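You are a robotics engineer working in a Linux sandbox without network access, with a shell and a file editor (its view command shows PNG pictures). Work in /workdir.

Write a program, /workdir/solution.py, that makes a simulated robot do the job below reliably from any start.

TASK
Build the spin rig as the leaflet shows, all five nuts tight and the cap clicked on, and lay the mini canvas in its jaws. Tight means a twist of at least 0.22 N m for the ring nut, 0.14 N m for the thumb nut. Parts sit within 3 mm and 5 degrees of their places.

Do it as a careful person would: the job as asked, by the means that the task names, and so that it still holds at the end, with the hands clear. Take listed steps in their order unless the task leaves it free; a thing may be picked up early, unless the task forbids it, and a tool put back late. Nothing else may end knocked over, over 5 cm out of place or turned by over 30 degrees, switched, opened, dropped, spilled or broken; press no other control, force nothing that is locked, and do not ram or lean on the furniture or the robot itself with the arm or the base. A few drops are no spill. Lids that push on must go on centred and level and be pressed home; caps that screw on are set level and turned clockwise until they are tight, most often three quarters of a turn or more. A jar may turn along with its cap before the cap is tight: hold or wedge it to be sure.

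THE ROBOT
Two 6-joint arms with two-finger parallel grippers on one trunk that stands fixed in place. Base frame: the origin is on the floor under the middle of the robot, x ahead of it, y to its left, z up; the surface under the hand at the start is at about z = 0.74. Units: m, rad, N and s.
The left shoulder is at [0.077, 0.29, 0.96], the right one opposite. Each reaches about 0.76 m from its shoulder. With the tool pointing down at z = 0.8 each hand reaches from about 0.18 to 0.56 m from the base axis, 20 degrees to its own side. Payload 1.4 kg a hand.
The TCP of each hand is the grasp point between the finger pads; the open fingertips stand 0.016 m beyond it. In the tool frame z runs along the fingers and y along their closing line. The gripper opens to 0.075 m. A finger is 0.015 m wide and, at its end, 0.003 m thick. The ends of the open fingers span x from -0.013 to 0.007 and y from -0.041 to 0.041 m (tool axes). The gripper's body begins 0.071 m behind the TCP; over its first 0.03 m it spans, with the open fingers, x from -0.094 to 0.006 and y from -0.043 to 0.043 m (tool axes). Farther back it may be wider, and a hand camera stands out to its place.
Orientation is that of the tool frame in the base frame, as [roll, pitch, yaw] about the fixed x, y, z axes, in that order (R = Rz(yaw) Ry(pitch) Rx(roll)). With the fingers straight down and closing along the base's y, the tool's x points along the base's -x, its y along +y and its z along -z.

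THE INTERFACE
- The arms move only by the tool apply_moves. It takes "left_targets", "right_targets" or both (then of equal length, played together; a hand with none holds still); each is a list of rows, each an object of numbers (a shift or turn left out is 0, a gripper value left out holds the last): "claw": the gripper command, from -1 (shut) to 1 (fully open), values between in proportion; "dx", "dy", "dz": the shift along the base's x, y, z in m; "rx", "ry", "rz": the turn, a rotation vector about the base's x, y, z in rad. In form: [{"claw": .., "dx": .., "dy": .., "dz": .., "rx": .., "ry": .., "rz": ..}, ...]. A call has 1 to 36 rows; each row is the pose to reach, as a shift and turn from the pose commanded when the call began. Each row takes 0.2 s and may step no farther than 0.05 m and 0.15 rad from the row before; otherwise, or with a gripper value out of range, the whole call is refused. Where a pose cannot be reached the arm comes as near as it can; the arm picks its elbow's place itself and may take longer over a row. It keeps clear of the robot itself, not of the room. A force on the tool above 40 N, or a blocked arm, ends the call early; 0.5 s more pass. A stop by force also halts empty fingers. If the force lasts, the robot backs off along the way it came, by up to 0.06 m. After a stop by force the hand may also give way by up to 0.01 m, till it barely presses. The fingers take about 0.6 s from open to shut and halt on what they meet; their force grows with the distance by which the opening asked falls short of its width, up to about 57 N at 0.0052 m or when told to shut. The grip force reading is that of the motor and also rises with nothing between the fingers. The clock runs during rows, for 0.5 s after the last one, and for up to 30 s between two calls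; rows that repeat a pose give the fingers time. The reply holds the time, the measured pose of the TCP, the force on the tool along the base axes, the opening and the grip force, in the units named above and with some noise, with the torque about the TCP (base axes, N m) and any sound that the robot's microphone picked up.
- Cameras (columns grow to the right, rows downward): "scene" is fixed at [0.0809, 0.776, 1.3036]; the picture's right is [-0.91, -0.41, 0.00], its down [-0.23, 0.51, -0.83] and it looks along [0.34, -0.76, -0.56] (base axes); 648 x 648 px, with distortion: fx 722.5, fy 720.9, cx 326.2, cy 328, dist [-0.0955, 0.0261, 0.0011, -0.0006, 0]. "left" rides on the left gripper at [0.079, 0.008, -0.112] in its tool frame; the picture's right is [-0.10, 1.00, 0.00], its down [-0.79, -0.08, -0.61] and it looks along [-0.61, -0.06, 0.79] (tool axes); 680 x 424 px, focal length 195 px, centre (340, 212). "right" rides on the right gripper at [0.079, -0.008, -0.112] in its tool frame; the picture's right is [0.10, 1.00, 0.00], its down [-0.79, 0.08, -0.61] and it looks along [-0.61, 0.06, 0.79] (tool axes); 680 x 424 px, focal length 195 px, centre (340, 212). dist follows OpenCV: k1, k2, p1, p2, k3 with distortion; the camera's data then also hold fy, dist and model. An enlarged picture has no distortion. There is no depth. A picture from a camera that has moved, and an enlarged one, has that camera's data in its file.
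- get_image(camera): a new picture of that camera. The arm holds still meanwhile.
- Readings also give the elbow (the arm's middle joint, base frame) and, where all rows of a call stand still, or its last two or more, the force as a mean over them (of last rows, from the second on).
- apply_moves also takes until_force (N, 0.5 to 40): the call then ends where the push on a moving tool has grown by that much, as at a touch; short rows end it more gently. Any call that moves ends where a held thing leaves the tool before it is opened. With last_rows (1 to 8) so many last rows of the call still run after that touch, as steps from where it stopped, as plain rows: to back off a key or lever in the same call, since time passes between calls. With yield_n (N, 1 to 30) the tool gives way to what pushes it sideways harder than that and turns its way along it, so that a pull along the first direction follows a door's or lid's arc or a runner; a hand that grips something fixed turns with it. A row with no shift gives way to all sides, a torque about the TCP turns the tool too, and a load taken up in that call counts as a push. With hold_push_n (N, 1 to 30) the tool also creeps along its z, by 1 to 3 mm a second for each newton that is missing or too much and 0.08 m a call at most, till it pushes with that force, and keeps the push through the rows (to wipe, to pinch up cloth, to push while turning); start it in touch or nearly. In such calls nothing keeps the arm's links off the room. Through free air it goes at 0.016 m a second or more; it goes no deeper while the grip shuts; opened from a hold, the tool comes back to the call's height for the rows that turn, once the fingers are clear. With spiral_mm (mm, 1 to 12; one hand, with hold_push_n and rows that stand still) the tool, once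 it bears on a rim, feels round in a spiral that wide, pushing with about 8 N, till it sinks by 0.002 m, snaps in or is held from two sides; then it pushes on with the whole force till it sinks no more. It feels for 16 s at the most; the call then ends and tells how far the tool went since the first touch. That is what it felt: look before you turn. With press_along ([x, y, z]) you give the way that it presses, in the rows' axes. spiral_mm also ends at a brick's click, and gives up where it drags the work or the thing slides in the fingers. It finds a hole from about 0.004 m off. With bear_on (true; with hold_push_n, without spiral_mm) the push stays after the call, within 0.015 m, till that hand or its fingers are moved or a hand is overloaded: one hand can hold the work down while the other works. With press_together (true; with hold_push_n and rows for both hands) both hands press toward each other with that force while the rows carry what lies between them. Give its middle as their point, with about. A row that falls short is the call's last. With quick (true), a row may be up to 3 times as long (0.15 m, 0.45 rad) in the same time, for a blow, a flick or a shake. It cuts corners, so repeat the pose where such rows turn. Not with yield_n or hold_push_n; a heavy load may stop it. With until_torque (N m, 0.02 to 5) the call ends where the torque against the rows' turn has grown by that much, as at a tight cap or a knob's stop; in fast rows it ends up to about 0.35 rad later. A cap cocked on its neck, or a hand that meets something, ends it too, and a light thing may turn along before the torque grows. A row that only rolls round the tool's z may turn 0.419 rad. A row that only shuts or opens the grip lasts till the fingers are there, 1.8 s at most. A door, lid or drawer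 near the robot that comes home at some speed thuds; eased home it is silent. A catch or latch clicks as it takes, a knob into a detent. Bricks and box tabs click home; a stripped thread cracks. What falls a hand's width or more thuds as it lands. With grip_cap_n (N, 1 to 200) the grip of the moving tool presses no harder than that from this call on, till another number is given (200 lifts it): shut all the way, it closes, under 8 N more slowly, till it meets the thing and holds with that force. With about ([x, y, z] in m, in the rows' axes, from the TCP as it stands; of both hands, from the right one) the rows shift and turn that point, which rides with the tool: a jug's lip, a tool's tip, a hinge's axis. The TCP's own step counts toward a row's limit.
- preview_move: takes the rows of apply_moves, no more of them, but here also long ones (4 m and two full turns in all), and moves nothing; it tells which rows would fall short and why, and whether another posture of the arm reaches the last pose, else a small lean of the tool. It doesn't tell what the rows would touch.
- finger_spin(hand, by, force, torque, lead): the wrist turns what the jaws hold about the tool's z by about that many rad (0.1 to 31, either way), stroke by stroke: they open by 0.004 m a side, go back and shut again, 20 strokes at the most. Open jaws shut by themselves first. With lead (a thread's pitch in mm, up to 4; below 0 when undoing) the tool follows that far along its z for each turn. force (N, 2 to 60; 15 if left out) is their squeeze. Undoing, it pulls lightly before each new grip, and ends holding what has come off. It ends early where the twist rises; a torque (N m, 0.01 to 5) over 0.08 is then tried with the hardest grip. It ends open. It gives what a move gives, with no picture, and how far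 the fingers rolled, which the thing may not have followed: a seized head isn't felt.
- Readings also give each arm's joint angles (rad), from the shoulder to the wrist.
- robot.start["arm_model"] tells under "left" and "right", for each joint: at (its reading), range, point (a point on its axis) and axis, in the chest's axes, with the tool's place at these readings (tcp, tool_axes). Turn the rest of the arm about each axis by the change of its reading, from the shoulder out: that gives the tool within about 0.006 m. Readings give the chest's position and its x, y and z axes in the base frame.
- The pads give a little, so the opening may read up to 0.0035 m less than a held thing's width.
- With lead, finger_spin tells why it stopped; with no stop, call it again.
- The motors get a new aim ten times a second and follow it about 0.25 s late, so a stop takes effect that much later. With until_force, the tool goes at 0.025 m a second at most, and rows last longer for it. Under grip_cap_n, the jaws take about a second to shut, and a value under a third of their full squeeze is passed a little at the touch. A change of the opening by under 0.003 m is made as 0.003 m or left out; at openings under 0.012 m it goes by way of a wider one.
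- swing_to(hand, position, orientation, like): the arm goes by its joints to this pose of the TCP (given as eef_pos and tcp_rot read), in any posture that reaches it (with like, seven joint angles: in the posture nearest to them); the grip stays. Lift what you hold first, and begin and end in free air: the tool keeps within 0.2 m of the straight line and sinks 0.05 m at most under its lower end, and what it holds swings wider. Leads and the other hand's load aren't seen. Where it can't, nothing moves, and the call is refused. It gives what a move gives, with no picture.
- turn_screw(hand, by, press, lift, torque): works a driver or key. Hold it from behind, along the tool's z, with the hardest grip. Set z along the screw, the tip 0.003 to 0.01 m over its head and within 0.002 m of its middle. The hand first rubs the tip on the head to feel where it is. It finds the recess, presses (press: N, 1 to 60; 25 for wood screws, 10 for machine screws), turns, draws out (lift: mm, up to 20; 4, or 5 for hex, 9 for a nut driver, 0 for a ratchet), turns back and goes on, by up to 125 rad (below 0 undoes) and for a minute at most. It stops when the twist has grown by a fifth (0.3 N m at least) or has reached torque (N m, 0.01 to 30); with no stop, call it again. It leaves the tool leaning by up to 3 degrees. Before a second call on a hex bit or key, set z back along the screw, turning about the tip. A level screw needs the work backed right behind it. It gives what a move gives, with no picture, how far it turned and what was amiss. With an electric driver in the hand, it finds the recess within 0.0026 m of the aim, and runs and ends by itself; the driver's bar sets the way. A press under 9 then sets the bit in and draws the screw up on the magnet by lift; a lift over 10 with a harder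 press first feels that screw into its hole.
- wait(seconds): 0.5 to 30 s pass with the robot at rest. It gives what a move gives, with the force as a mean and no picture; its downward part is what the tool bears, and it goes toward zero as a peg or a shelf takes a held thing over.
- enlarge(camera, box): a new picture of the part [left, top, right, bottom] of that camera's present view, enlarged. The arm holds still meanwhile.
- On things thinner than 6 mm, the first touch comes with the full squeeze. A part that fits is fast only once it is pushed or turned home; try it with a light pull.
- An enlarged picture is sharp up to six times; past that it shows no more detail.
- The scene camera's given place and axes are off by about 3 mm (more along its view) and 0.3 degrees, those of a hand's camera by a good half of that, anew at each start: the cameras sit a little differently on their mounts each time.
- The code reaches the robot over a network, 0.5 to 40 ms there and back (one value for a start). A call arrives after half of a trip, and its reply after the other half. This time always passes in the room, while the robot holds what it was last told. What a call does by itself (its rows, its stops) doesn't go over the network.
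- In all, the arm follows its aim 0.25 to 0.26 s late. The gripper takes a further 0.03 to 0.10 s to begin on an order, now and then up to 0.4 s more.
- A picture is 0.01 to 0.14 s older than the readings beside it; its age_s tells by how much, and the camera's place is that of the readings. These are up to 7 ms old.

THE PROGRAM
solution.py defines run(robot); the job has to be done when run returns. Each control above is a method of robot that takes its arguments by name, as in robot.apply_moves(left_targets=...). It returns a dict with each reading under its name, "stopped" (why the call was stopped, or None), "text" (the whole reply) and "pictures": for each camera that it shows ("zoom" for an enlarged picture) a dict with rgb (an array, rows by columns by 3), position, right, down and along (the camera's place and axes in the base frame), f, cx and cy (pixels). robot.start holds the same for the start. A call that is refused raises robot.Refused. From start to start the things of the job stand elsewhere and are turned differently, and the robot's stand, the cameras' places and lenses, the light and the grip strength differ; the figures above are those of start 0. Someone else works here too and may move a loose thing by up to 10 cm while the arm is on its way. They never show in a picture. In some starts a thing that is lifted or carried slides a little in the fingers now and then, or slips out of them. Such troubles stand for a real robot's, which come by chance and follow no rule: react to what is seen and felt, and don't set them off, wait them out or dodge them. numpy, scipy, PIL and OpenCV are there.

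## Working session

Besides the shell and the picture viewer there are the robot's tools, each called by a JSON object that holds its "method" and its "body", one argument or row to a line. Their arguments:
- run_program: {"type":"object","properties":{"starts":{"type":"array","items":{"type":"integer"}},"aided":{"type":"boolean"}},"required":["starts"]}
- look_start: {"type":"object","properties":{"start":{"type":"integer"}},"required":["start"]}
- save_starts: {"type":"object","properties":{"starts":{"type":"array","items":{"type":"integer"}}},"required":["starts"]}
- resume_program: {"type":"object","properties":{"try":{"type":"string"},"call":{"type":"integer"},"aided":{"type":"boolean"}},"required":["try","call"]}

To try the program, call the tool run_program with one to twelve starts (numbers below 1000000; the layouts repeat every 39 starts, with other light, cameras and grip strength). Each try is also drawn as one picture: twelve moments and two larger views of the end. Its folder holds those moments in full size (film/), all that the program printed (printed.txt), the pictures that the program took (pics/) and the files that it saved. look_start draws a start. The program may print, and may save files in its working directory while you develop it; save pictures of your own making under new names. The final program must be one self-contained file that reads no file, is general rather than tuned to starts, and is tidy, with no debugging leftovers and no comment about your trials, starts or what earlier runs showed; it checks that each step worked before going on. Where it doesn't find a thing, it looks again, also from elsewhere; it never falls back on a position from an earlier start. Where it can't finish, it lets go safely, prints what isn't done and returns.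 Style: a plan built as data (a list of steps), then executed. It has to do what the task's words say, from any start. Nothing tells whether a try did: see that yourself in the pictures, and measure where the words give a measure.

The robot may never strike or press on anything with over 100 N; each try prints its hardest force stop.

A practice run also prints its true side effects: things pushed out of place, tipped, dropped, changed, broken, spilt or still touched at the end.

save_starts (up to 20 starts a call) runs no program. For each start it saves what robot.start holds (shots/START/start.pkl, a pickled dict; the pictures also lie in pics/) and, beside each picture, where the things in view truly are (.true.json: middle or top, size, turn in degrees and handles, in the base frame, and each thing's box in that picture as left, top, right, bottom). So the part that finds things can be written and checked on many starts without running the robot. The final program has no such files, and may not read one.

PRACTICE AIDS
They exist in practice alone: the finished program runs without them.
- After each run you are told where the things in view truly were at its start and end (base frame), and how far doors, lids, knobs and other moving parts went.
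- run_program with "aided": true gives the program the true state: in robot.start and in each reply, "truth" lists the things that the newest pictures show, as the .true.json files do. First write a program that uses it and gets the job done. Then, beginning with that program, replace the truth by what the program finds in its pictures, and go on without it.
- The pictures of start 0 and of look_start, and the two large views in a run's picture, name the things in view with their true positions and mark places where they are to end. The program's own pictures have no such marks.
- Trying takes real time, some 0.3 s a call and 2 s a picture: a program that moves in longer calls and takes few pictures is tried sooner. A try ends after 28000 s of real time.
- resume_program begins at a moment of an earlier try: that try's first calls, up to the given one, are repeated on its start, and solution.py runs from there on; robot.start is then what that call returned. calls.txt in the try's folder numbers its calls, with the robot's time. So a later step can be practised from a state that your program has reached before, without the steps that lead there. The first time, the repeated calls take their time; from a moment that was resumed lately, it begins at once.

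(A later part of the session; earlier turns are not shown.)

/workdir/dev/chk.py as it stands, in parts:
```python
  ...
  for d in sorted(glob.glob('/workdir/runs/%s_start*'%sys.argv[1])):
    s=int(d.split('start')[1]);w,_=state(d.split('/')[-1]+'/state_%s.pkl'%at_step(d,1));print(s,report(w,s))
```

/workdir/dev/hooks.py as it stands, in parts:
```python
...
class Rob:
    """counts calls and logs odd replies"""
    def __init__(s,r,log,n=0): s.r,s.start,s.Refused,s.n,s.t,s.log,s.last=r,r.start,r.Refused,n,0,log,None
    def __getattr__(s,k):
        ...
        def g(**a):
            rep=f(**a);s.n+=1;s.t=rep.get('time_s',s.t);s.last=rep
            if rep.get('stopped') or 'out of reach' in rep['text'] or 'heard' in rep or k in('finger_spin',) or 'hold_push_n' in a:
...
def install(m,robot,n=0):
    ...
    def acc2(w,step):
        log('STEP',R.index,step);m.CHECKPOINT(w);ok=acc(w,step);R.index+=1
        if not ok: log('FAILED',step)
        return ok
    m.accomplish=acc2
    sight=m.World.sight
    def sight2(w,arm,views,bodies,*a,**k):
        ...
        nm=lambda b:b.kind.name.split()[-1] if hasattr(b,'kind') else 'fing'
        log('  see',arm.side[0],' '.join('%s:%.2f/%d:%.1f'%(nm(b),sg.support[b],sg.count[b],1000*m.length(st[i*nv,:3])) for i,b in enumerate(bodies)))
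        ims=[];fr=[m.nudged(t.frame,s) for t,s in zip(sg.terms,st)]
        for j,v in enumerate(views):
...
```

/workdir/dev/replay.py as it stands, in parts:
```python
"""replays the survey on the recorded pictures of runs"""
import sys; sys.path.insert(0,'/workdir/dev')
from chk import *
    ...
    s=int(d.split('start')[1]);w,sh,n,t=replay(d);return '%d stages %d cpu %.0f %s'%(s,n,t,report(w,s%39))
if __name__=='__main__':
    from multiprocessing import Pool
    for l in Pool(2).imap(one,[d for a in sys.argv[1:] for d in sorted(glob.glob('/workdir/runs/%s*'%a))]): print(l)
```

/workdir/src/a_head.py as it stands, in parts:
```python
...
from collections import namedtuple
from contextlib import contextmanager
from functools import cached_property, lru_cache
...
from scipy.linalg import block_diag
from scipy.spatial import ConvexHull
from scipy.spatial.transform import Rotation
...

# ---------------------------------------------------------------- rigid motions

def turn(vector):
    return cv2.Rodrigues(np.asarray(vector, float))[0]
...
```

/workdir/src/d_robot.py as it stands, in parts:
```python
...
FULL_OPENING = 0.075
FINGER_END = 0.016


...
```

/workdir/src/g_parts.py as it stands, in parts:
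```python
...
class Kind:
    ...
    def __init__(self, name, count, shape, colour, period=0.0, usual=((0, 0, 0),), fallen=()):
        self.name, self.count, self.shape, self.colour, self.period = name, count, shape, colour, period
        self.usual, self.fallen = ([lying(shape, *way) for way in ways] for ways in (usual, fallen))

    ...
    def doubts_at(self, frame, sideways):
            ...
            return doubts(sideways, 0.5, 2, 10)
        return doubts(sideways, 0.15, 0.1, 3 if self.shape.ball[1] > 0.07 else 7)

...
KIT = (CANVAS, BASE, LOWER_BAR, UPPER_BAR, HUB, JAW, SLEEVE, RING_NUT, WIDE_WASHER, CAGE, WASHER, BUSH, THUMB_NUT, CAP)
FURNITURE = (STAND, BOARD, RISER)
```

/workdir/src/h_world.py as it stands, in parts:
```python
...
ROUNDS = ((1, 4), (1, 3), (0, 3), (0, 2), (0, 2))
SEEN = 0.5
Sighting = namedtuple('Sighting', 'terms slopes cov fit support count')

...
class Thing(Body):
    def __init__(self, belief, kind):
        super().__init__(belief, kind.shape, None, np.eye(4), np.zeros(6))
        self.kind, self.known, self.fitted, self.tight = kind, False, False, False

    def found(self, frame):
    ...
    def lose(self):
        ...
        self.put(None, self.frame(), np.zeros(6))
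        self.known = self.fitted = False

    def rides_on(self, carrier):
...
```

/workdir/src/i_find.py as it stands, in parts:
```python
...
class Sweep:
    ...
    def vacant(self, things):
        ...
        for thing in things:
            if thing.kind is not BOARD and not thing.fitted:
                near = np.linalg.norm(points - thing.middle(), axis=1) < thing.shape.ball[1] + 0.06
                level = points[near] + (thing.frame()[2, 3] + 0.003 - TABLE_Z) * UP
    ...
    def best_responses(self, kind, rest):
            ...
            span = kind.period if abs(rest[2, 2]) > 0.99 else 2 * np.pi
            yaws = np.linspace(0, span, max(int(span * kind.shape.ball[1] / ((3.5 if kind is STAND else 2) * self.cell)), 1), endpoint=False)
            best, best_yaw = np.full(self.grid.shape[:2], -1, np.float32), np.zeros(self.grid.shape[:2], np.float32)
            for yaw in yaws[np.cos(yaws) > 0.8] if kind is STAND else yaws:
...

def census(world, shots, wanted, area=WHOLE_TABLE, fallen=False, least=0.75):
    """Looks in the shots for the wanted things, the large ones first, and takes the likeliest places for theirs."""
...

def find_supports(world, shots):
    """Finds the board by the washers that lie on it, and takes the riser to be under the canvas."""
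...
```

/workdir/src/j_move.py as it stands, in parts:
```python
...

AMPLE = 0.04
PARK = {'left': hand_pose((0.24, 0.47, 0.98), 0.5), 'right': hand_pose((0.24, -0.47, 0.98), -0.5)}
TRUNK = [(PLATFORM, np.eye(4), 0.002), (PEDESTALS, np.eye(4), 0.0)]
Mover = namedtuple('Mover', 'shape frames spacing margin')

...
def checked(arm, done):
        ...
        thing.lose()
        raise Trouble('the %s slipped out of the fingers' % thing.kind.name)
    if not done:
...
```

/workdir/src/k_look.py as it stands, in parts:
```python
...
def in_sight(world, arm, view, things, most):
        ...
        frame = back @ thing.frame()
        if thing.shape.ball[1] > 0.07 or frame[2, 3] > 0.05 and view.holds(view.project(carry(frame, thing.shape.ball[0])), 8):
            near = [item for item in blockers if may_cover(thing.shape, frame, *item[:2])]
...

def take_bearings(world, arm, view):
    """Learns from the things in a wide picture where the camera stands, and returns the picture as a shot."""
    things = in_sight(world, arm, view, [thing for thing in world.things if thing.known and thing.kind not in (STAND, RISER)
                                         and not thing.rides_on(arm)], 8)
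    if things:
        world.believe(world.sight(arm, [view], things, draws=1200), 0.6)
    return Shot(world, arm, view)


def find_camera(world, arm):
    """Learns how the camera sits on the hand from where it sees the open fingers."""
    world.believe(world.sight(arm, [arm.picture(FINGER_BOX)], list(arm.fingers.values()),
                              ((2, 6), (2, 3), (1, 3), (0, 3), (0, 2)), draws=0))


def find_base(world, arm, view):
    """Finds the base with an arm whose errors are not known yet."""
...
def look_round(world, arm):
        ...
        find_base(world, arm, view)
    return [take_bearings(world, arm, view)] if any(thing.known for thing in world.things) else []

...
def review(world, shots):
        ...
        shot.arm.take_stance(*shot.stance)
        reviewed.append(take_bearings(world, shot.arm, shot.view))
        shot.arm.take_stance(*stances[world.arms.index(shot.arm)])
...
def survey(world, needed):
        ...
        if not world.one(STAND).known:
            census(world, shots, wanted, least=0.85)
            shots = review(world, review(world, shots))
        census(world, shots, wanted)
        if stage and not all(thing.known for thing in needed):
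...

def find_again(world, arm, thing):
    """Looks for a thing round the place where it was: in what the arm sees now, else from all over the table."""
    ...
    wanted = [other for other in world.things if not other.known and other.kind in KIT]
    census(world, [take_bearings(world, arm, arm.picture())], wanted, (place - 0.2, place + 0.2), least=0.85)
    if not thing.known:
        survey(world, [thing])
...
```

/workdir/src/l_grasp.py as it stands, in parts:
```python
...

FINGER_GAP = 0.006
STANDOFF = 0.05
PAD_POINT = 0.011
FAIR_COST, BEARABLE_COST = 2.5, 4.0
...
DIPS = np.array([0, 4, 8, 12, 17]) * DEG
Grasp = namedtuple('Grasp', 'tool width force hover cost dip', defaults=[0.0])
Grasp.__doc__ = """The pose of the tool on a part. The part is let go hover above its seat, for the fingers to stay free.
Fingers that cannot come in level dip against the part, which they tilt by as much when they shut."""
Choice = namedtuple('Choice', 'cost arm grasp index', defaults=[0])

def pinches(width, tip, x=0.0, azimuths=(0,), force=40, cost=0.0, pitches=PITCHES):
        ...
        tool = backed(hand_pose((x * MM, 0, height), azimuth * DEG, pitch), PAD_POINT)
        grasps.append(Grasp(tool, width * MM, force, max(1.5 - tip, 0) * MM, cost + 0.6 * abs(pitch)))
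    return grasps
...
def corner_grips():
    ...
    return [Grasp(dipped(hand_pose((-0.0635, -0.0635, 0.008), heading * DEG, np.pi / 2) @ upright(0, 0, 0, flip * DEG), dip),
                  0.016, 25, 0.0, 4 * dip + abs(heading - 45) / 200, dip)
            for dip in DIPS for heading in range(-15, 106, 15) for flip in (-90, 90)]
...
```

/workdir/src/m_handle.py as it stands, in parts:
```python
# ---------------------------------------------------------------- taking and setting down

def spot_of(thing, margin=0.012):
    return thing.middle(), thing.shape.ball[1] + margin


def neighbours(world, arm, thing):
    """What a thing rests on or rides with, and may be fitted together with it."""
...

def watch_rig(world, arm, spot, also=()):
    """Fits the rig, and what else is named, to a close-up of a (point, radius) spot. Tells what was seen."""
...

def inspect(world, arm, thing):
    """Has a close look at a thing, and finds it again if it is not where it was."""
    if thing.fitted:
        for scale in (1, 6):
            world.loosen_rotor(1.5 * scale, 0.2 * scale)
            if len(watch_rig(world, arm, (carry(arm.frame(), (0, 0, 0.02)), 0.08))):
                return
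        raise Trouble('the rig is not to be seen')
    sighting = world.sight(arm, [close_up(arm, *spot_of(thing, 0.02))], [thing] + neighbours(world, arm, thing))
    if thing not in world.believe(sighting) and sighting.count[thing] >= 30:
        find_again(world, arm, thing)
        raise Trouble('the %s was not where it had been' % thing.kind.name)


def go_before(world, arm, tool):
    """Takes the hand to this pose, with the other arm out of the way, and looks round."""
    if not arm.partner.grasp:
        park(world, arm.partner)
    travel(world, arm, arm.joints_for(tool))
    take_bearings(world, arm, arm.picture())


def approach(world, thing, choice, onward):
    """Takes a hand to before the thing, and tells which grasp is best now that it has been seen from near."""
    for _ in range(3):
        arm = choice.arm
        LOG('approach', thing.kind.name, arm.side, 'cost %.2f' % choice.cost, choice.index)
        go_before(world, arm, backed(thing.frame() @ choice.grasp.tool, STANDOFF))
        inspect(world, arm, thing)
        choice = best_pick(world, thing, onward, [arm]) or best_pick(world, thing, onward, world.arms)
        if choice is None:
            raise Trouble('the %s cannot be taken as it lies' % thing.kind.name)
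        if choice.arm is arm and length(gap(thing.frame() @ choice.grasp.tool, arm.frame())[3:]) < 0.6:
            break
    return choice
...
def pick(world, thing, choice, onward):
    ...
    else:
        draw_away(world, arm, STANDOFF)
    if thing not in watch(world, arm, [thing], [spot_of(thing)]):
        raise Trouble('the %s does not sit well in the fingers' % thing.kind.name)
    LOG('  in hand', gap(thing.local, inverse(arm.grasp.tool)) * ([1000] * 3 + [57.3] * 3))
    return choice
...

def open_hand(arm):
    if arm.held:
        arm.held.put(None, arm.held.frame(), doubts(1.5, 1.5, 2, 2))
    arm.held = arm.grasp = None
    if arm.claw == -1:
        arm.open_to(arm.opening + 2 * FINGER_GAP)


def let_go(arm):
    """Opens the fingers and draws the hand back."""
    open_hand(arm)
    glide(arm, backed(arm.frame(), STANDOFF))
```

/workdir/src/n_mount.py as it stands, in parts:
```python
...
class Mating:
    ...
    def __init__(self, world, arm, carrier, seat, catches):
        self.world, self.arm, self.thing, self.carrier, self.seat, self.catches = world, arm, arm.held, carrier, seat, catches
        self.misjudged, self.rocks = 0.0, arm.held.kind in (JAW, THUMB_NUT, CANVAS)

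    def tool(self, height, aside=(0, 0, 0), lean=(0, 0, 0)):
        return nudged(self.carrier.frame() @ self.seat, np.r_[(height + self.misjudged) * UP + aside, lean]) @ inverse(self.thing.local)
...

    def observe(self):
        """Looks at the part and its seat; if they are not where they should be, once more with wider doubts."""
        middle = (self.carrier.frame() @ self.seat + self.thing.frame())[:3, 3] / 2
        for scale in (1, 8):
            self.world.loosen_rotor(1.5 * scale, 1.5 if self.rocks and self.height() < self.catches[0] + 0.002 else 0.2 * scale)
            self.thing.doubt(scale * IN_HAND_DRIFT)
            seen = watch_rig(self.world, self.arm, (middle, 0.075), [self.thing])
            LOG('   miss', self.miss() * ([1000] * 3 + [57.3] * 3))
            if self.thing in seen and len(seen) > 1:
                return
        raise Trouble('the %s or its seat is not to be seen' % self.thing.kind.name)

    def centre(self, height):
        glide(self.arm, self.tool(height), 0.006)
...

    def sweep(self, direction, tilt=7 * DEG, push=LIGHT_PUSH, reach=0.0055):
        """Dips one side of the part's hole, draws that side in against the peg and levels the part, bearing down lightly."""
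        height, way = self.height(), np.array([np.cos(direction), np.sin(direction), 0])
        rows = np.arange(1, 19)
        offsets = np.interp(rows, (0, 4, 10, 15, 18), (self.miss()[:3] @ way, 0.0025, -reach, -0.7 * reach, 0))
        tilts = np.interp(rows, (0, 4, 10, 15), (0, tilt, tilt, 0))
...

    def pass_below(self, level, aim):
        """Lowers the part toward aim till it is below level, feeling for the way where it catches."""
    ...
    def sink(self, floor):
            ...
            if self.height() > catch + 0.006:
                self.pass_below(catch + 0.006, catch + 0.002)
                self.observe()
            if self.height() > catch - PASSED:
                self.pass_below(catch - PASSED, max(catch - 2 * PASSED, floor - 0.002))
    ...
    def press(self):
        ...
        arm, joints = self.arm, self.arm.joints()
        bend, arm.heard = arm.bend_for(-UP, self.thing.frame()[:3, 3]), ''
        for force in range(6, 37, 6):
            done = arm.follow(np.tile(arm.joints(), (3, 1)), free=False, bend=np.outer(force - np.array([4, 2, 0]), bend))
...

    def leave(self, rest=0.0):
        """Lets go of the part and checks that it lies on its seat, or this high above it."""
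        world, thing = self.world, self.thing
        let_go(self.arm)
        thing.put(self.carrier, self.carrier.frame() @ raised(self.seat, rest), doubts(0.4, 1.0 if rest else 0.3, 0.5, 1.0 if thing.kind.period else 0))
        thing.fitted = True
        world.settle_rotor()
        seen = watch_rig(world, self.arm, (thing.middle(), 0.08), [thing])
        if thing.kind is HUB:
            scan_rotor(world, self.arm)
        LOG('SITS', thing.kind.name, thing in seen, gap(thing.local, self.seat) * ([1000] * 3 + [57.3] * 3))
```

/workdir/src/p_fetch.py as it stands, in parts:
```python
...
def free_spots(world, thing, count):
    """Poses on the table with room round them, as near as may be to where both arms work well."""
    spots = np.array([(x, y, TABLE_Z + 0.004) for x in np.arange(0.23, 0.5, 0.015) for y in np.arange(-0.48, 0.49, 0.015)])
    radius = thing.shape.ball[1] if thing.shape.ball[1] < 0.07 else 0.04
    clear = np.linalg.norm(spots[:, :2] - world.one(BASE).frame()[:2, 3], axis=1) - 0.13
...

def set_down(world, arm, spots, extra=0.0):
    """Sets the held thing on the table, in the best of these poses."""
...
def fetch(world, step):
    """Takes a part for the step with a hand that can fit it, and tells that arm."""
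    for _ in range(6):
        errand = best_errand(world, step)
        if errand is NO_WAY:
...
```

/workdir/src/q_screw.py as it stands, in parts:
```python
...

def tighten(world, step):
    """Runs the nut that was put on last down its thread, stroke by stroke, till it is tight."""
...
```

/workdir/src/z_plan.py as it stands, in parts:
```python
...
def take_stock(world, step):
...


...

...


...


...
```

View /workdir/out/a.png

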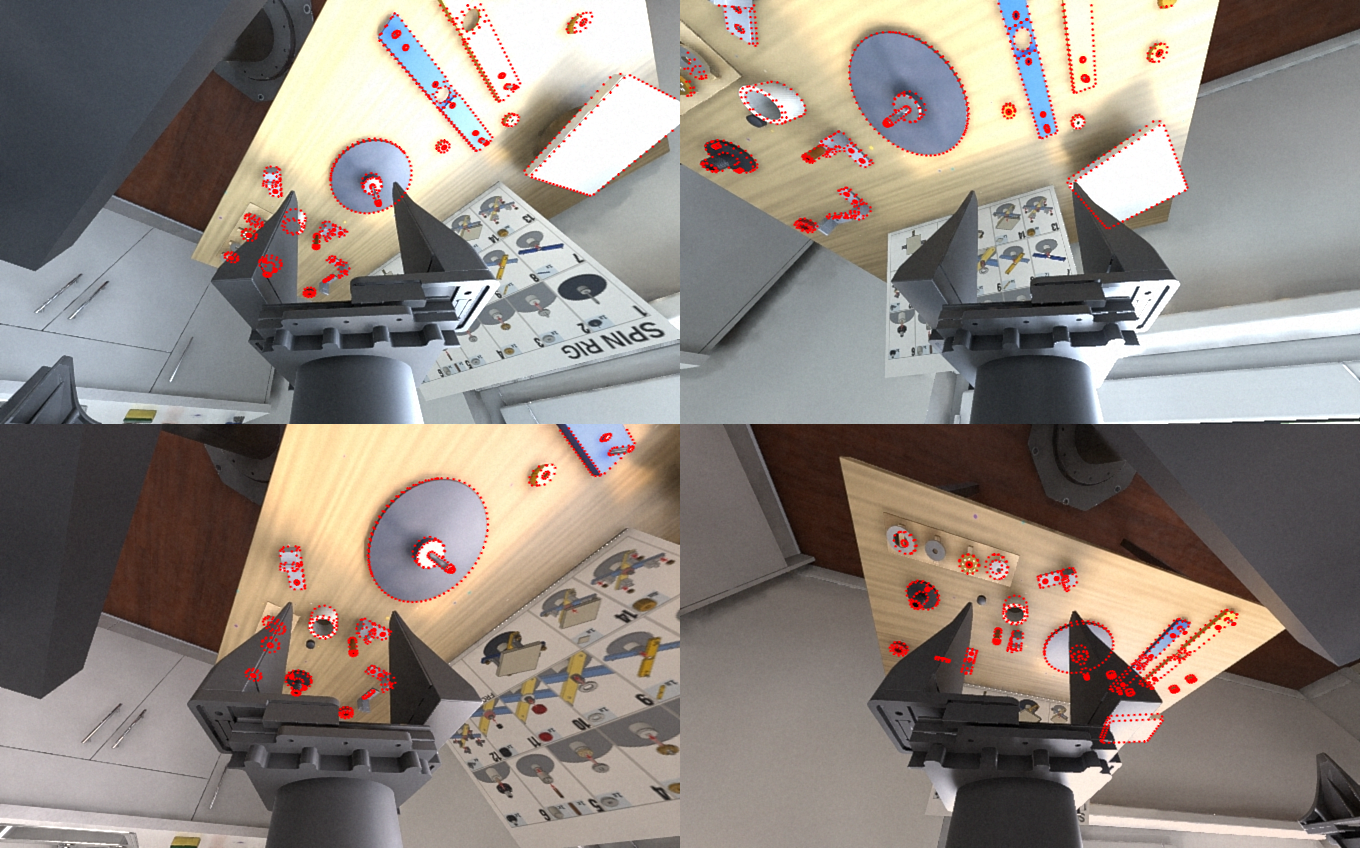

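```bash
cd /workdir; python - <<'EOF'
p='/workdir/src/i_find.py';s=open(p).read()
s=s.replace('''            yaws = np.linspace(0, span, max(int(span * kind.shape.ball[1] / ((3.5 if kind is STAND else 2) * self.cell)), 1), endpoint=False)
''','''            notch = (2 if kind.large and kind is not STAND else 3.5) * self.cell / kind.shape.ball[1]
            yaws = np.linspace(0, span, max(int(span / notch), 1), endpoint=False)
''')
a=s.index('def census(');b=s.index('def find_supports')
s=s[:a]+'''def share_out(things, guesses, least):
    """Gives things one place each, so that the merits of their guesses add up to the most."""
    places = []
    for guess in sorted(guesses, key=lambda guess: -guess.merit):
        rivals = next((rivals for rivals in places if overlap(guess.kind.shape, guess.frame, rivals[0].kind.shape, rivals[0].frame)), None)
        if rivals:
            rivals.append(guess)
        else:
            places.append([guess])
    offers = [[next((guess for guess in rivals if guess.kind is thing.kind), Guess(least, None, None)) for rivals in places] for thing in things]
    merits = np.reshape([guess.merit for row in offers for guess in row], (len(things), len(places)))
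    for row, column in zip(*linear_sum_assignment(merits, maximize=True)):
        if offers[row][column].kind:
            things[row].found(offers[row][column].frame)


def census(world, shots, wanted, area=WHOLE_TABLE, fallen=False, least=0.75):
    """Looks in the shots for the wanted things, the large ones first, and takes the likeliest places for theirs."""
    for cell, large in ((0.006, True), (0.002, False)):
        sweep, guesses = Sweep(shots, cell, area), True
        while guesses:
            missing = [thing for thing in wanted if not thing.known and thing.kind.large == large]
            there = [thing for thing in world.things if thing.known and thing.kind is not BOARD]
            vacant = sweep.vacant(there)
            guesses = [guess for kind in dict.fromkeys(thing.kind for thing in missing)
                       for guess in candidates(sweep, kind, kind.usual + kind.fallen * fallen, vacant, world.rng)
                       if guess.merit > least and not any(overlap(kind.shape, guess.frame, other.shape, other.frame()) for other in there)]
            share_out(missing, guesses, least)


'''+s[b:]
s=s.replace("            if thing.kind is not BOARD and not thing.fitted:\n","            if not thing.fitted:\n")
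open(p,'w').write(s)
p='/workdir/src/g_parts.py';s=open(p).read()
s=s.replace('''        self.usual, self.fallen = (''','''        self.large = shape.ball[1] > 0.07
        self.usual, self.fallen = (''').replace("3 if self.shape.ball[1] > 0.07 else 7","3 if self.large else 7")
open(p,'w').write(s)
p='/workdir/src/a_head.py';s=open(p).read()
s=s.replace("from scipy.spatial import ConvexHull","from scipy.optimize import linear_sum_assignment\nfrom scipy.spatial import ConvexHull")
open(p,'w').write(s)
p='/workdir/src/k_look.py';s=open(p).read()
s=s.replace('''            census(world, shots, wanted, least=0.85)
            shots = review(world, review(world, shots))
''','''            census(world, shots, [thing for thing in wanted if thing.kind.large or thing.kind in (HUB, JAW, SLEEVE)], least=0.85)
            shots = review(world, review(world, shots))
''').replace("if thing.shape.ball[1] > 0.07 or frame","if thing.kind.large or frame")
open(p,'w').write(s)
p='/workdir/src/p_fetch.py';s=open(p).read()
s=s.replace("thing.shape.ball[1] if thing.shape.ball[1] < 0.07 else 0.04","0.04 if thing.kind.large else thing.shape.ball[1]")
open(p,'w').write(s)
EOF
time python dev/replay.py 055
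```

```text
1 stages 1 cpu 30 t@262,586 t@187,481 t@521,458 t@385,583 cap@212,86
2 stages 1 cpu 36 t@447,272 t@472,381 t@392,475 t@340,468 cap@431,-120
3 stages 1 cpu 40 t@255,481 t@474,259 t@190,147 t@631,407 cap@466,-83
4 stages 1 cpu 31 t@358,77 t@544,120 t@423,118 t@503,81 cap@364,-187
5 stages 1 cpu 39 t@350,-13 t@283,362 t@392,377 t@522,312 cap@533,37
6 stages 1 cpu 37 t@274,292 t@377,472 t@183,254 t@537,323 cap@395,-210
7 stages 1 cpu 25 t@215,160 t@289,387 t@504,54 t@515,16 cap@225,-106
8 stages 1 cpu 32 t@374,474 t@324,232 t@467,249 t@262,450 cap@535,74
real	2m20.356s
user	4m28.954s
sys	0m1.995s
```

```bash
cd /workdir; cat > dev/ed.py <<'EOF'
"""tiny editing helper"""
import re
class F:
    def __init__(s,n): s.p='/workdir/src/%s.py'%n if '/' not in n else '/workdir/'+n;s.s=open(s.p).read()
    def rep(s,a,b,n=1):
        assert s.s.count(a)>=1,(s.p,'missing',a[:60]);assert n!=1 or s.s.count(a)==1,(s.p,'many',a[:60]);s.s=s.s.replace(a,b);return s.save()
    def put(s,name,text):
        """replace def/class name (at any indent) by text"""
        g=list(re.finditer(r'^( *)(def|class) %s\b'%name,s.s,re.M));assert len(g)==1,(s.p,name,len(g));g=g[0]
        e=re.compile(r'\n+(?=^ {0,%d}\S)|\n*\Z'%len(g[1]),re.M).search(s.s,g.end())
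        s.s=s.s[:g.start()]+text.strip('\n')+s.s[e.start():] if text else s.s[:g.start()]+s.s[e.end():];return s.save()
    def before(s,name,text):
        g=re.search(r'^( *)(@\w+.*\n *)?(def|class) %s\b'%name,s.s,re.M);s.s=s.s[:g.start()]+text.strip('\n')+('\n\n' if g[1] else '\n\n\n')+s.s[g.start():];return s.save()
    def save(s): open(s.p,'w').write(s.s);return s
EOF
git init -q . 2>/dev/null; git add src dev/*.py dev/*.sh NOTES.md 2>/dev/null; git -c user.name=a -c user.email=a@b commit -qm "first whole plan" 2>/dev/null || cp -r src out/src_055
cat > /tmp/e.py <<'EOF'
import sys;sys.path.insert(0,'/workdir/dev')
from ed import F
F('a_head').rep('''

# ---------------------------------------------------------------- rigid''','''

class Dropped(Trouble):
    """A thing has slipped out of the fingers."""


# ---------------------------------------------------------------- rigid''')
F('d_robot').rep("FINGER_END = 0.016\n","FINGERTIP = np.array([(-5, 0, 16), (5.5, 0, 16)]) * MM\n")
f=F('g_parts')
f.rep('''FURNITURE = (STAND''','''BARS = (LOWER_BAR, UPPER_BAR)
REVERSIBLE = (WASHER, CAGE, BUSH, SLEEVE, WIDE_WASHER, RING_NUT, THUMB_NUT)
FURNITURE = (STAND''')
f=F('h_world')
f.rep("SEEN = 0.5\n","SEEN, WELL_SEEN = 0.5, 0.75\nFEW_POINTS = 30\n")
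f.rep("kind, False, False, False\n","kind, False, kind is BASE, False\n")
f.rep("        self.known = self.fitted = False\n","        self.known, self.fitted, self.tight = False, self.kind is BASE, False\n")
f.put('believe','''
    def believe(self, sighting, least=SEEN, but=()):
        """Takes in the fits of those bodies that were well seen, and tells which these are."""
        seen = [body for body, support in sighting.support.items() if support > least and sighting.count[body] >= 12 and body not in but]
        sound = np.repeat([body in seen for body in sighting.support], len(sighting.terms) // len(sighting.support))
        self.belief.absorb(sighting.slopes, sighting.cov, block_diag(*sighting.fit.information * sound[:, None, None]),
                           (sighting.fit.pull * sound[:, None]).ravel())
        return seen

    def doubtful(self, sighting, things):
        """Those of the things that were in sight but did not fit well."""
        return [thing for thing in things if sighting.count[thing] >= FEW_POINTS and sighting.support[thing] < WELL_SEEN]

    def refit(self, arm, view, thing, frames, sigma):
        """Fits a thing afresh from each of some poses, the likeliest first, and believes the best. Tells how well that fits."""
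        trials = []
        for frame in frames:
            thing.put(thing.parent, frame, sigma)
            sighting = self.sight(arm, [view], [thing])
            support = sighting.support[thing] * min(sighting.count[thing] / FEW_POINTS, 1)
            trials.append((support + 0.1 * (not trials), support, frame, sighting))
            if support > 0.9:
                break
        _, support, frame, sighting = max(trials, key=lambda trial: trial[0])
        thing.put(thing.parent, frame, sigma)
        self.believe(sighting)
        LOG('  REFIT', thing.kind.name, np.round([trial[1] for trial in trials], 2).tolist(), gap(thing.frame(), frames[0]) * ([1000] * 3 + [57.3] * 3))
        return support
''')
F('j_move').rep("raise Trouble('the %s slipped out","raise Dropped('the %s slipped out")
f=F('k_look')
f.put('take_bearings','''
def take_bearings(world, arm, view):
    """Learns from the things in a wide picture where the camera stands, and tells which of them are plainly not there."""
    things = in_sight(world, arm, view, [thing for thing in world.things if thing.known and thing.kind not in (STAND, RISER)
                                         and not thing.rides_on(arm)], 8)
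    if not things:
        return []
    sighting = world.sight(arm, [view], things, draws=1200)
    sure = len(world.believe(sighting, 0.6)) > len(things) / 2
    return [thing for thing in things if sure and sighting.support[thing] < 0.3 and sighting.count[thing] >= FEW_POINTS]


def shoot(world, arm, view):
    take_bearings(world, arm, view)
    return Shot(world, arm, view)
''')
f.rep("return [take_bearings(world, arm, view)] if","return [shoot(world, arm, view)] if").rep("reviewed.append(take_bearings(","reviewed.append(shoot(")
f.put('watch','')
f.put('find_again','''
def find_near(world, arm, views, thing):
    """Looks for a thing round the place where it was, in pictures that the arm has just taken. Tells whether it is there."""
    place = thing.middle()[:2]
    thing.lose()
    reach = 0.13 + 2 * thing.shape.ball[1]
    census(world, [Shot(world, arm, view) for view in views], [thing], (place - reach, place + reach), least=0.85)
    LOG('NEAR', thing.kind.name, thing.known, (thing.middle()[:2] - place) * 1000)
    return thing.known


def notice_changes(world, arm):
    """Takes bearings, and follows those things in sight that have been moved."""
    view = arm.picture()
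    for thing in take_bearings(world, arm, view):
        frame = thing.frame()
        if thing.parent is None and thing.kind in KIT and not find_near(world, arm, [view], thing):
            thing.found(frame)


def find_again(world, arm, thing):
    """Looks for a thing in what the arm sees now, else from all over the table."""
    if not find_near(world, arm, [arm.picture()], thing):
        back_off(world, arm)
        survey(world, [thing])
    if not thing.known:
        raise Trouble('the %s was not found' % thing.kind.name)
''')
f=F('j_move')
f.before('park','''
def open_hand(arm):
    if arm.held:
        arm.held.put(None, arm.held.frame(), doubts(1.5, 1.5, 2, 2))
    arm.held = arm.grasp = None
    if arm.claw == -1:
        arm.open_to(max(arm.opening, 0.014) + 2 * FINGER_GAP)


def let_go(arm):
    """Opens the fingers and draws the hand back."""
    open_hand(arm)
    glide(arm, backed(arm.frame(), STANDOFF))


def back_off(world, arm):
    """Takes a hand into free air: an empty one backward, a full one upward till its load is off the rig's pegs."""
    if arm.held:
        *aside, height = carry(inverse(world.one(BASE).frame()), arm.held.frame()[:3, 3])
        wanted = 0.115 if length(aside) < 0.14 else 0.04
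        if height < wanted - 0.005:
            glide(arm, raised(arm.frame(), wanted - height), 0.005, free=False)
    elif arm.grasp or arm.claw == -1 or room_on_way(world, arm, arm.joints()[None])[0] < 0.012:
        let_go(arm)
''')
f.rep("AMPLE = 0.04\n","AMPLE = 0.04\nFINGER_GAP = 0.006\nSTANDOFF = 0.05\n")
f=F('l_grasp')
f.rep("FINGER_GAP = 0.006\nSTANDOFF = 0.05\n","")
a=f.s.index("Grasp = namedtuple");b=f.s.index("Choice = namedtuple")
f.s=f.s[:a]+f.s[b:]
f.before('pinches','''
class Grasp(namedtuple('Grasp', 'tool width force cost dip', defaults=[0.0])):
    """The pose of the tool on a part. Fingers that cannot come in level dip against it, and tilt it by as much when they shut."""

    @property
    def hover(self):
        """How far above its seat the part is let go, for the fingertips to stay free."""
        return max(1.5 * MM - carry(self.tool, FINGERTIP)[:, 2].min(), 0)
''')
f.rep("force, max(1.5 - tip, 0) * MM, cost","force, cost").rep("0.016, 25, 0.0, 4 * dip","0.016, 25, 4 * dip")
f=F('m_handle')
f.put('open_hand','').put('let_go','')
f.s=f.s.rstrip('\n')+'\n'
f.rep('''setting down

''','''setting down

PIVOTS = np.array([0, 20, -20, 40, -40, 60, -60, 80, -80]) * DEG
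SLIDING = np.array([3 * MM, 0.3 * MM, 3 * MM, 1.5 * DEG, 9 * DEG, 1.5 * DEG])


''')
f.put('neighbours','''
def neighbours(world, thing):
    """What a thing rests on, and may be fitted together with it."""
    return [world.one(BOARD)] if thing.kind.on_rib(thing.frame()) and world.one(BOARD).known else []
''')
f.put('watch_rig','')
f.before('servo','''
def watch_rig(world, arm, spot, also=(), rocking=0.2):
    """Fits the rig, and what else is named, to a close-up of a (point, radius) spot.

    Returns the picture and those of the things named that did not fit well.
    """
    for effort, (yaw, tilt) in enumerate(((1.5, rocking), (9, 1.5), (3, 0.5))):
        if effort == 2 and world.rotor():
            world.settle_rotor()
            scan_rotor(world, arm)
        world.loosen_rotor(yaw, tilt)
        view = close_up(arm, *spot)
        shown = in_sight(world, arm, view, [thing for thing in world.things if thing.fitted and thing not in also], 6)
        if not shown and not also:
            return view, []
        sighting = world.sight(arm, [view], list(also) + shown)
        telling = [thing for thing in shown if thing.kind in BARS + (JAW,)] or shown
        support = np.average([sighting.support[thing] for thing in telling] + [1], weights=[sighting.count[thing] for thing in telling] + [1])
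        if support > (0.6, 0.5, 0.35)[effort]:
            doubtful = world.doubtful(sighting, also)
            world.believe(sighting, but=doubtful)
            return view, doubtful
        LOG('  RIG?', effort, support)
    find_again(world, arm, world.one(BASE))
    raise Trouble('the rig was not where it had been')
''')
f.put('inspect','''
def inspect(world, arm, thing):
    """Has a close look at a thing, and finds it again if it is not where it was."""
    if thing.fitted:
        watch_rig(world, arm, (carry(arm.frame(), (0, 0, 0.02)), 0.08))
        return
    view, frames = close_up(arm, *spot_of(thing, 0.02)), [thing.frame()]
    sighting = world.sight(arm, [view], [thing] + neighbours(world, thing))
    if not world.doubtful(sighting, [thing]):
        world.believe(sighting)
        return
    if thing.kind.on_rib(thing.frame()):
        frames += [upright(*thing.middle()[:2], TABLE_Z, yaw) @ thing.kind.usual[yaw > 0] for yaw in range(7)]
    if world.refit(arm, view, thing, frames, thing.kind.doubts_at(thing.frame(), 4)) < SEEN:
        find_again(world, arm, thing)
        raise Trouble('the %s was not where it had been' % thing.kind.name)


def refit_held(world, arm, view):
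    """Finds how the held thing has slid or pivoted in the fingers."""
    pad = arm.frame() @ pose((0, 0, PAD_POINT))
    frames = [pad @ pose(rotation=turn((0, angle, 0))) @ inverse(pad) @ arm.held.frame() for angle in PIVOTS]
    if world.refit(arm, view, arm.held, frames, SLIDING) < 0.8 * SEEN:
        raise Trouble('the %s does not sit well in the fingers' % arm.held.kind.name)


def watch_held(world, arm):
    view = close_up(arm, *spot_of(arm.held))
    sighting = world.sight(arm, [view], [arm.held])
    if world.doubtful(sighting, [arm.held]):
        refit_held(world, arm, view)
    else:
        world.believe(sighting)
''')
f.rep("    take_bearings(world, arm, arm.picture())\n","    notice_changes(world, arm)\n")
f.put('lift_for','')
f.rep('''        draw_away(world, arm, STANDOFF)
    if thing not in watch(world, arm, [thing], [spot_of(thing)]):
        raise Trouble('the %s does not sit well in the fingers' % thing.kind.name)
''','''        draw_away(world, arm, STANDOFF)
    watch_held(world, arm)
''')
f.rep('''    else:
        draw_away''','''    elif thing.frame()[2, 3] > TABLE_Z + 0.025:
        back_off(world, arm)
    else:
        draw_away''')
f=F('n_mount')
f.rep('''arm.held.kind in (JAW, THUMB_NUT, CANVAS)
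''','''arm.held.kind in (JAW, THUMB_NUT, CANVAS)
        self.hold = arm.held.local
''')
f.put('observe','''
    def observe(self):
        """Looks at the part and its seat."""
        middle = (self.carrier.frame() @ self.seat + self.thing.frame())[:3, 3] / 2
        touching = self.height() < self.catches[0] + 0.002
        self.thing.doubt(IN_HAND_DRIFT * (1 + touching))
        view, slid = watch_rig(self.world, self.arm, (middle, 0.075), [self.thing], 1.5 if self.rocks and touching else 0.2)
        if slid:
            refit_held(self.world, self.arm, view)
        LOG('   miss', self.miss() * ([1000] * 3 + [57.3] * 3))
        if length(gap(self.thing.local, self.hold)[3:]) > 20 * DEG:
            raise Trouble('the %s has turned in the fingers' % self.thing.kind.name)
''')
f.rep('''    def sweep(self, direction, tilt=7 * DEG, push=LIGHT_PUSH, reach=0.0055):''','''    def sweep(self, way, tilt=7 * DEG, push=LIGHT_PUSH, reach=0.0055):''')
f.rep('''        height, way = self.height(), np.array([np.cos(direction), np.sin(direction), 0])
        rows = np.arange(1, 19)
''','''        height, rows = self.height(), np.arange(1, 19)
''')
f.put('pass_below','''
    def feel_way(self, stalls):
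        """Works a part that has caught. It is swept along the fingers' closing line, since it would pivot in them otherwise."""
        if self.thing.kind in BARS and self.height() < 0.012:
            self.wag(min(2 + 1.5 * stalls, 10) * DEG * (-1) ** stalls)
        else:
            way = turn(self.world.rng.normal(0, 0.1 * stalls) * UP) @ unit(self.arm.frame()[:3, 1] * (1, 1, 0))
            self.sweep(way if way @ self.miss()[:3] > 0 else -way)

    def pass_below(self, level, aim):
        """Lowers the part toward aim till it is seen to be below level, feeling for the way where it catches."""
        lowest, stalls = self.height(), 0
        while stalls < 15:
            if stalls % 5 == 4:
                self.centre(self.height() + 0.004)
            glide(self.arm, self.tool(max(aim, self.height() - (0.005 if stalls else 0.014))), 0.003, free=False)
            LOG('   sank %.1f' % (aim * 1000), self.miss() * ([1000] * 3 + [57.3] * 3))
            if self.rocks or not level < self.height() < lowest - 0.004:
                self.observe()
            if self.height() < level:
                return
            if self.height() < lowest - 0.004:
                lowest, stalls = self.height(), 0
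            else:
                stalls += 1
                self.feel_way(stalls)
        raise Trouble('the %s does not go down onto its seat' % self.thing.kind.name)
''')
f.rep('''catch + 0.002)
                self.observe()
''','''catch + 0.002)
''')
f.rep("        bend, arm.heard = arm.bend_for(-UP, self.thing.frame()[:3, 3]), ''\n","        bend = arm.bend_for(-UP, self.thing.frame()[:3, 3])\n")
f.put('leave','''
    def leave(self, rest=0.0):
        """Lets go of the part and checks that it lies on its seat, or this high above it."""
        thing, felt = self.thing, self.arm.held is not None
        let_go(self.arm)
        thing.put(self.carrier, self.carrier.frame() @ raised(self.seat, rest), doubts(0.4, 1.0 if rest else 0.3, 0.5, 1.0 if thing.kind.period else 0))
        thing.known = thing.fitted = True
        self.world.settle_rotor()
        if thing.kind is HUB:
            scan_rotor(self.world, self.arm)
        check_seat(self.world, self.arm, thing, self.catches[0] - rest, felt)
        LOG('SITS', thing.kind.name, gap(thing.local, self.seat) * ([1000] * 3 + [57.3] * 3))
''')
f.before('Mating','''
def check_seat(world, arm, thing, peg, felt=True):
    """Looks whether a fitted part lies where it is thought to. It may also hang higher on its peg, or have fallen off."""
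    place = thing.local
    view, doubtful = watch_rig(world, arm, (thing.middle(), 0.08), [thing])
    if felt and not doubtful:
        return
    frames = [thing.parent.frame() @ raised(place, height) for height in np.arange(0, peg + 0.003, 0.005)]
    support = world.refit(arm, view, thing, frames, doubts(1.2, 2.5, 1.5 if thing.kind.large else 5, 4 if thing.kind.period else 0))
    off = gap(thing.local, place)
    if support > WELL_SEEN and (length(off[:2]) > 0.003 or off[2] > 0.0025 or length(off[3:5]) > 4.5 * DEG):
        thing.put(None, thing.frame(), doubts(1, 1, 2, 2))
        thing.fitted = False
        raise Trouble('the %s does not lie on its seat' % thing.kind.name)
    if support < (0.7 * SEEN if felt else WELL_SEEN):
        thing.lose()
        raise Dropped('the %s is not on the rig' % thing.kind.name)
    thing.put(thing.parent, thing.parent.frame() @ place, doubts(0.5, 0.7, 0.7, 2 if thing.kind.period else 0))
''')
f=F('p_fetch')
f.rep('''both arms work well."""
''','''both arms work well. The canvas goes back on its block."""
    if thing.kind is CANVAS:
        return np.array([[world.one(RISER).frame() @ upright(0, 0, 0, yaw) @ CANVAS.usual[0] for yaw in np.arange(24) * NOTCH]])
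''')
f.put('set_down','''
def leanings(kind, grasp):
    """How a grasp stands to the table when its thing does so upright, or leaning so little that it falls onto its foot."""
    skin, middle, axis = kind.shape.skin(0.004), kind.shape.ball[0], grasp.tool[:3, 1]
    half = (skin @ np.cross(axis, UP)).max()
    most = min(0.6 * np.arctan2(half, middle[2]), np.arcsin(min(0.012 / half, 1)))
    for flip, share in itertools.product((0, np.pi) if kind in REVERSIBLE else (0,), (0, 0.5, -0.5, 1, -1)):
        rotation = turn((flip + share * most) * unit(axis * (1, 1, 0)))
        yield grasp._replace(tool=pose(-(skin @ rotation[2]).min() * UP, rotation) @ grasp.tool, cost=3 * abs(share))


def set_down(world, arm, spots, extra=0.0):
    """Sets the held thing down in the best of these poses."""
    thing = arm.held
    grasps = [as_held(arm)] if thing.kind is CANVAS else list(leanings(thing.kind, as_held(arm)))
    costs = rate_places(world, arm, thing, grasps, spots, STANDOFF) + extra + np.array([[[grasp.cost]] for grasp in grasps])
    if costs.min() == np.inf:
        raise Trouble('there is no place to set the %s down' % thing.kind.name)
    way, *spot = np.unravel_index(costs.argmin(), costs.shape)
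    goal = spots[tuple(spot)] @ grasps[way].tool @ thing.local
    LOG('set down', goal[:3, 3] * 1000, costs.min(), way)

    def tool(height):
        return raised(goal, height) @ inverse(thing.local)
    go_before(world, arm, tool(0.04))
    watch_held(world, arm)
    glide(arm, tool(grasps[way].hover + 0.008), 0.008)
    glide(arm, tool(grasps[way].hover - 0.003), 0.003, free=False)
    place = upright(*thing.middle()[:2], spots[0, 0, 2, 3], yaw_of(thing.frame()))
    let_go(arm)
    thing.found(place)
    inspect(world, arm, thing)
''')
f.rep('''    for _ in range(6):
        errand = best_errand''','''    for arm in world.arms:
        if arm.held:
            watch_held(world, arm)
            return arm
    for _ in range(6):
        errand = best_errand''')
f=F('q_screw')
f.rep('''def tighten(world, step):
    """Runs the nut that was put on last down its thread, stroke by stroke, till it is tight."""
    nut = next(nut for nut in world.all(step.kind) if nut.fitted and not nut.tight)
''','''def tighten(world, step, nut):
    """Runs a nut down its thread, stroke by stroke, till it is tight."""
''')
f.rep('''STANDOFF))
    reach_round(world, arm, nut''','''STANDOFF))
    check_seat(world, arm, nut, step.catches[0] - height_over_seat(nut, step))
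    reach_round(world, arm, nut''')
F('o_rotor').rep("(LOWER_BAR, UPPER_BAR)","BARS")
f=F('z_plan')
f.rep("    world.one(BASE).fitted = True\n","")
f.put('bring','')
f.put('slip_on','''
def slip_on(world, step):
    mating = best_mating(world, fetch(world, step), step)
    with suppress(Dropped):
        mating.start()
        mating.sink(step.rest + as_held(mating.arm).hover)
    mating.leave(step.rest)


def screw_on(world, step):
    def slack_nuts():
        return [nut for nut in world.all(step.kind) if nut.fitted and not nut.tight]
    if not slack_nuts():
        slip_on(world, step)
    CHECKPOINT(world)
    tighten(world, step, slack_nuts()[0])
''')
f.put('click_on','''
def click_on(world, step):
    mating = best_mating(world, fetch(world, step), step)
    mating.start()
    mating.arm.heard = ''
    mating.feel_height()
    mating.sink(step.rest)
    if not mating.press():
        raise Trouble('the %s did not click' % step.kind.name)
    mating.leave()
''')
f.rep('''    Step(slip_on, RING_NUT, on(HUB, 22), (24, 17.5), rest=4.5),
    Step(tighten, RING_NUT, on(HUB, 22), rest=4.5, pitch=1.5, twist=0.22),''','''    Step(screw_on, RING_NUT, on(HUB, 22), (24, 17.5), rest=4.5, pitch=1.5, twist=0.22),''')
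f.rep('''    *[Step(slip_on, THUMB_NUT, STUD_SEATS, (11.5,), rest=6),
      Step(tighten, THUMB_NUT, STUD_SEATS, rest=6, pitch=1, twist=0.14)] * 4,''','''    *[Step(screw_on, THUMB_NUT, STUD_SEATS, (11.5,), rest=6, pitch=1, twist=0.14)] * 4,''')
f.rep("(LOWER_BAR, UPPER_BAR)","BARS",2)
f.put('free_hands','''
def free_hands(world, keep):
    """Takes both hands into free air. What they hold is put down, unless it is to be kept."""
    for arm in world.arms:
        back_off(world, arm)
    world.settle_rotor()
    for arm in world.arms:
        if arm.held and not keep:
            set_down(world, arm, free_spots(world, arm.held, 8))
''')
F('a_head').rep("import contextmanager","import contextmanager, suppress")
f=F('dev/hooks.py')
f.rep("rep=f(**a);s.n+=1;s.t=rep.get('time_s',s.t)","t0=time.time();rep=f(**a);s.n+=1;c=s.cost.setdefault(k,np.zeros(3));c+=(1,time.time()-t0,rep.get('time_s',s.t)-s.t);s.t=rep.get('time_s',s.t)")
f.rep("s.r,s.start,s.Refused,s.n,s.t,s.log,s.last=r,","s.cost={};s.r,s.start,s.Refused,s.n,s.t,s.log,s.last=r,")
f.rep("        if not ok: log('FAILED',step)\n","        if not ok: log('FAILED',step)\n        if step is m.STAND_BACK: log('COST',R.cost)\n")
f.rep("        ims=[];fr=","        if sys._getframe(1).f_code.co_name=='refit': return sg\n        ims=[];fr=")
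f.rep("        log('  see',","        if sys._getframe(1).f_code.co_name!='refit': log('  see',")
EOF
python /tmp/e.py; python -m pyflakes --version; cat src/*.py > /tmp/all.py; python -m pyflakes /tmp/all.py | grep -v "LOG\|CHECKP\|TRACE"
```

```text
python3.13: No module named pyflakes
python3.13: No module named pyflakes
```

```bash
cd /workdir; cat > dev/build.py <<'EOF'
"""concatenates src into the final program, and checks names"""
import glob,re,ast,builtins,sys
parts=[]
for f in sorted(glob.glob('/workdir/src/*.py')):
    parts.append(''.join(l for l in open(f) if not re.match(r'\s*(LOG|CHECKPOINT)\(',l)).strip('\n'))
s='\n\n\n'.join(parts)+'\n';out=sys.argv[1] if len(sys.argv)>1 else '/workdir/out/final.py';open(out,'w').write(s)
import symtable
for src in (s,'\n'.join(open(f).read() for f in sorted(glob.glob('/workdir/src/*.py')))):
    top=symtable.symtable(src,'x','exec');defined={x.get_name() for x in top.get_symbols() if x.is_assigned() or x.is_imported() or x.is_namespace()};used=set()
    def walk(t):
        for x in t.get_symbols():
            if x.is_referenced() and (x.is_global() or t is top): used.add(x.get_name())
        for c in t.get_children(): walk(c)
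    walk(top)
    und=used-defined-set(dir(builtins))-(set() if src is s else {'LOG','CHECKPOINT','TRACE'})
    if und: print('undefined',und)
    if src is s:
        tree=ast.parse(s);attrs={n.attr for n in ast.walk(tree) if isinstance(n,ast.Attribute)}
        print('unused',defined-used-{'run'},[f.name for c in tree.body if isinstance(c,ast.ClassDef) for f in c.body if isinstance(f,ast.FunctionDef) and f.name not in attrs and not f.name.startswith('__')],len(s.splitlines()),'lines')
EOF
python dev/build.py
cat > dev/dry.py <<'EOF'
"""dry run of the planner with ideal motion and sight: dry.py LAYOUT..."""
import sys,json,glob,time,os; sys.path.insert(0,'/workdir/dev')
from chk import *
import pickle
NAMES={'round rig base':BASE,'bearing washer':WASHER,'ball cage':CAGE,'splash sleeve':SLEEVE,'bronze bush':BUSH,'rig hub':HUB,'lower cross bar':LOWER_BAR,'upper cross bar':UPPER_BAR,'wide clamp washer':WIDE_WASHER,'canvas jaw':JAW,'mini canvas':CANVAS,'ring nut':RING_NUT}
class Rob:
    class Refused(Exception): pass
    start=pickle.load(open('/workdir/shots/0/start.pkl','rb'));n=0
S={'t':0,'pics':0,'hits':[],'w':None}
def follow(a,path,rest=2,free=True,bend=None,**k):
    w=S['w'];path=np.asarray(path);S['t']+=0.2*(len(path)+rest)+.5;who=[sys._getframe(i).f_code.co_name for i in (1,2,3)]
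    lee=a.leeway(path).min()
    if lee<0: S['hits'].append('%s LIMIT %.2f %s'%(S['i'],lee,who[1]))
    if 'travel' not in who:
        near=[t for t in w.things if t.known and t.shape.distance(carry(inverse(t.frame())@a.frame(),[(0,0,PAD_POINT)]))[0]<.002]
        r=hand_room(a,path[::2],a.opening,obstacles(w,a,near)+arm_solids(w,a.partner)).min()
        if r<-0.0019: S['hits'].append('%s hit %.0f %s'%(S['i'],r*1000,who[1]))
    q=a.in_range(path[-1],0);a.take_stance(q-a.twist(q),np.zeros(6),a.opening);return True
def fingers(a,**k):
    S['t']+=1.3;a.take_stance(a.motors,a.last_way,a.grasp.width-.001 if a.claw==-1 else (a.claw+1)/2*.075)
def picture(a,box=None): S['pics']+=1;return a.lens
def stroke2(arm,nut,angle,step):
    roll(arm,nut.frame(),-angle);return height_over_seat(nut,step)<step.pitch*angle/2/np.pi
m.Arm.follow=follow;m.Arm.work_fingers=fingers;m.Arm.picture=picture;m.stroke=stroke2
m.World.sight=lambda w,arm,views,bodies,*a,**k:Sighting(None,None,None,None,dict.fromkeys(bodies,1.),dict.fromkeys(bodies,100))
m.World.believe=lambda w,s,*a,**k:list(s.support);m.in_sight=lambda w,a,v,things,most:things[:most]
m.scan_rotor=lambda w,a:None;m.Mating.press=lambda s:True;m.Mating.feel_height=lambda s:None
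def layout(s):
    w=World(Rob());rng=np.random.default_rng(s)
    for a in w.arms: a.errors[OFFSET]=rng.normal(0,1,6)*[.008,.012,.015,.04,.04,.05];a.known=None
    L=pickle.load(open('/workdir/out/layouts.pkl','rb'))[s]
    for t,(name,fr) in zip(w.things,L):
        assert t.kind.name==name
        if fr is not None: t.found(fr)
    return w
def one(s,first=1,w=None):
    f=open('/workdir/out/dry/%d.txt'%s,'w',buffering=1);tr=[]
    def log(*a):
        print('[%.0fs c%.0f]'%(S['t'],time.process_time()-c0),*a,file=f)
        if a[0]=='TROUBLE': tr.append('%d %s'%(S['i'],a[1].split("'")[1]))
        if a[0].startswith(('set down','turn rotor')): marks.append('%s%d'%(a[0][0],S['i']))
    m.LOG=log;m.CHECKPOINT=lambda *a:None;m.TRACE=hooks.tb;m.print=lambda *a:None;m.ATTEMPTS=3;c0=time.process_time();marks=[]
    S.update(t=0,pics=0,hits=[],i=0);w=S['w']=w or layout(s);res='OK'
    try:
        for a in w.arms: park(w,a)
        for i,step in list(enumerate(PLAN+[STAND_BACK]))[first:]:
            S['i']=i;log('STEP',i,step);os.chdir('/workdir/out/dry');hooks.save(m,w,'%d'%s,i)
            if not m.accomplish(w,step): res='FAILED %d %s'%(i,step);break
    except Exception: res='CRASH '+hooks.tb()
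    return '%d %s %.0fs pics %d cpu %.0f %s | %s | %s'%(s,res,S['t'],S['pics'],time.process_time()-c0,' '.join(marks),'; '.join(dict.fromkeys(tr)),'; '.join(dict.fromkeys(S['hits']))[:200])
def saved(s): return hooks.restore(m,Rob(),'/workdir/out/dry/state_%d.pkl'%s)
def again(s):
    w,i=saved(s);return one(s,i,w)
if __name__=='__main__':
    from multiprocessing import Pool
    os.makedirs('/workdir/out/dry',exist_ok=True);ag=sys.argv[1]=='again'
    for l in Pool(2).imap(again if ag else one,[int(a) for a in sys.argv[1+ag:]]): print(l,flush=True)
EOF
cat > dev/mklay.py <<'EOF'
"""layouts for dry runs: from surveys (mklay.py replay RUN | state RUN)"""
import sys; sys.path.insert(0,'/workdir/dev')
from replay import *
import pickle
P='/workdir/out/layouts.pkl'
def get(d):
    w=replay(d)[0] if sys.argv[1]=='replay' else state(d.split('/')[-1]+'/state_%s.pkl'%at_step(d,1))[0]
    return int(d.split('start')[1])%39,[(t.kind.name,t.frame() if t.known else None) for t in w.things]
if __name__=='__main__':
    from multiprocessing import Pool
    L=pickle.load(open(P,'rb')) if os.path.exists(P) else {}
    L.update(Pool(2).map(get,glob.glob('/workdir/runs/%s*'%sys.argv[2])));pickle.dump(L,open(P,'wb'));print(sorted(L))
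EOF
python dev/mklay.py replay 055; time python dev/dry.py 1 2
```

```text
unused {'finger_shape', 'aligning', 'make_room', 'UPSIDE_DOWN'} [] 2591 lines
[1, 2, 3, 4, 5, 6, 7, 8]
1 OK 1711s pics 336 cpu 54 t14 t22 t24 |  | 22 hit -8 turn_rotor; 24 hit -7 let_go; 25 LIMIT -0.05 let_go
2 OK 1785s pics 346 cpu 44 t20 t22 |  | 20 hit -5 turn_rotor; 22 hit -5 turn_rotor; 24 hit -8 let_go; 25 LIMIT -0.18 let_go
real	0m55.056s
user	1m37.454s
sys	0m1.321s
```

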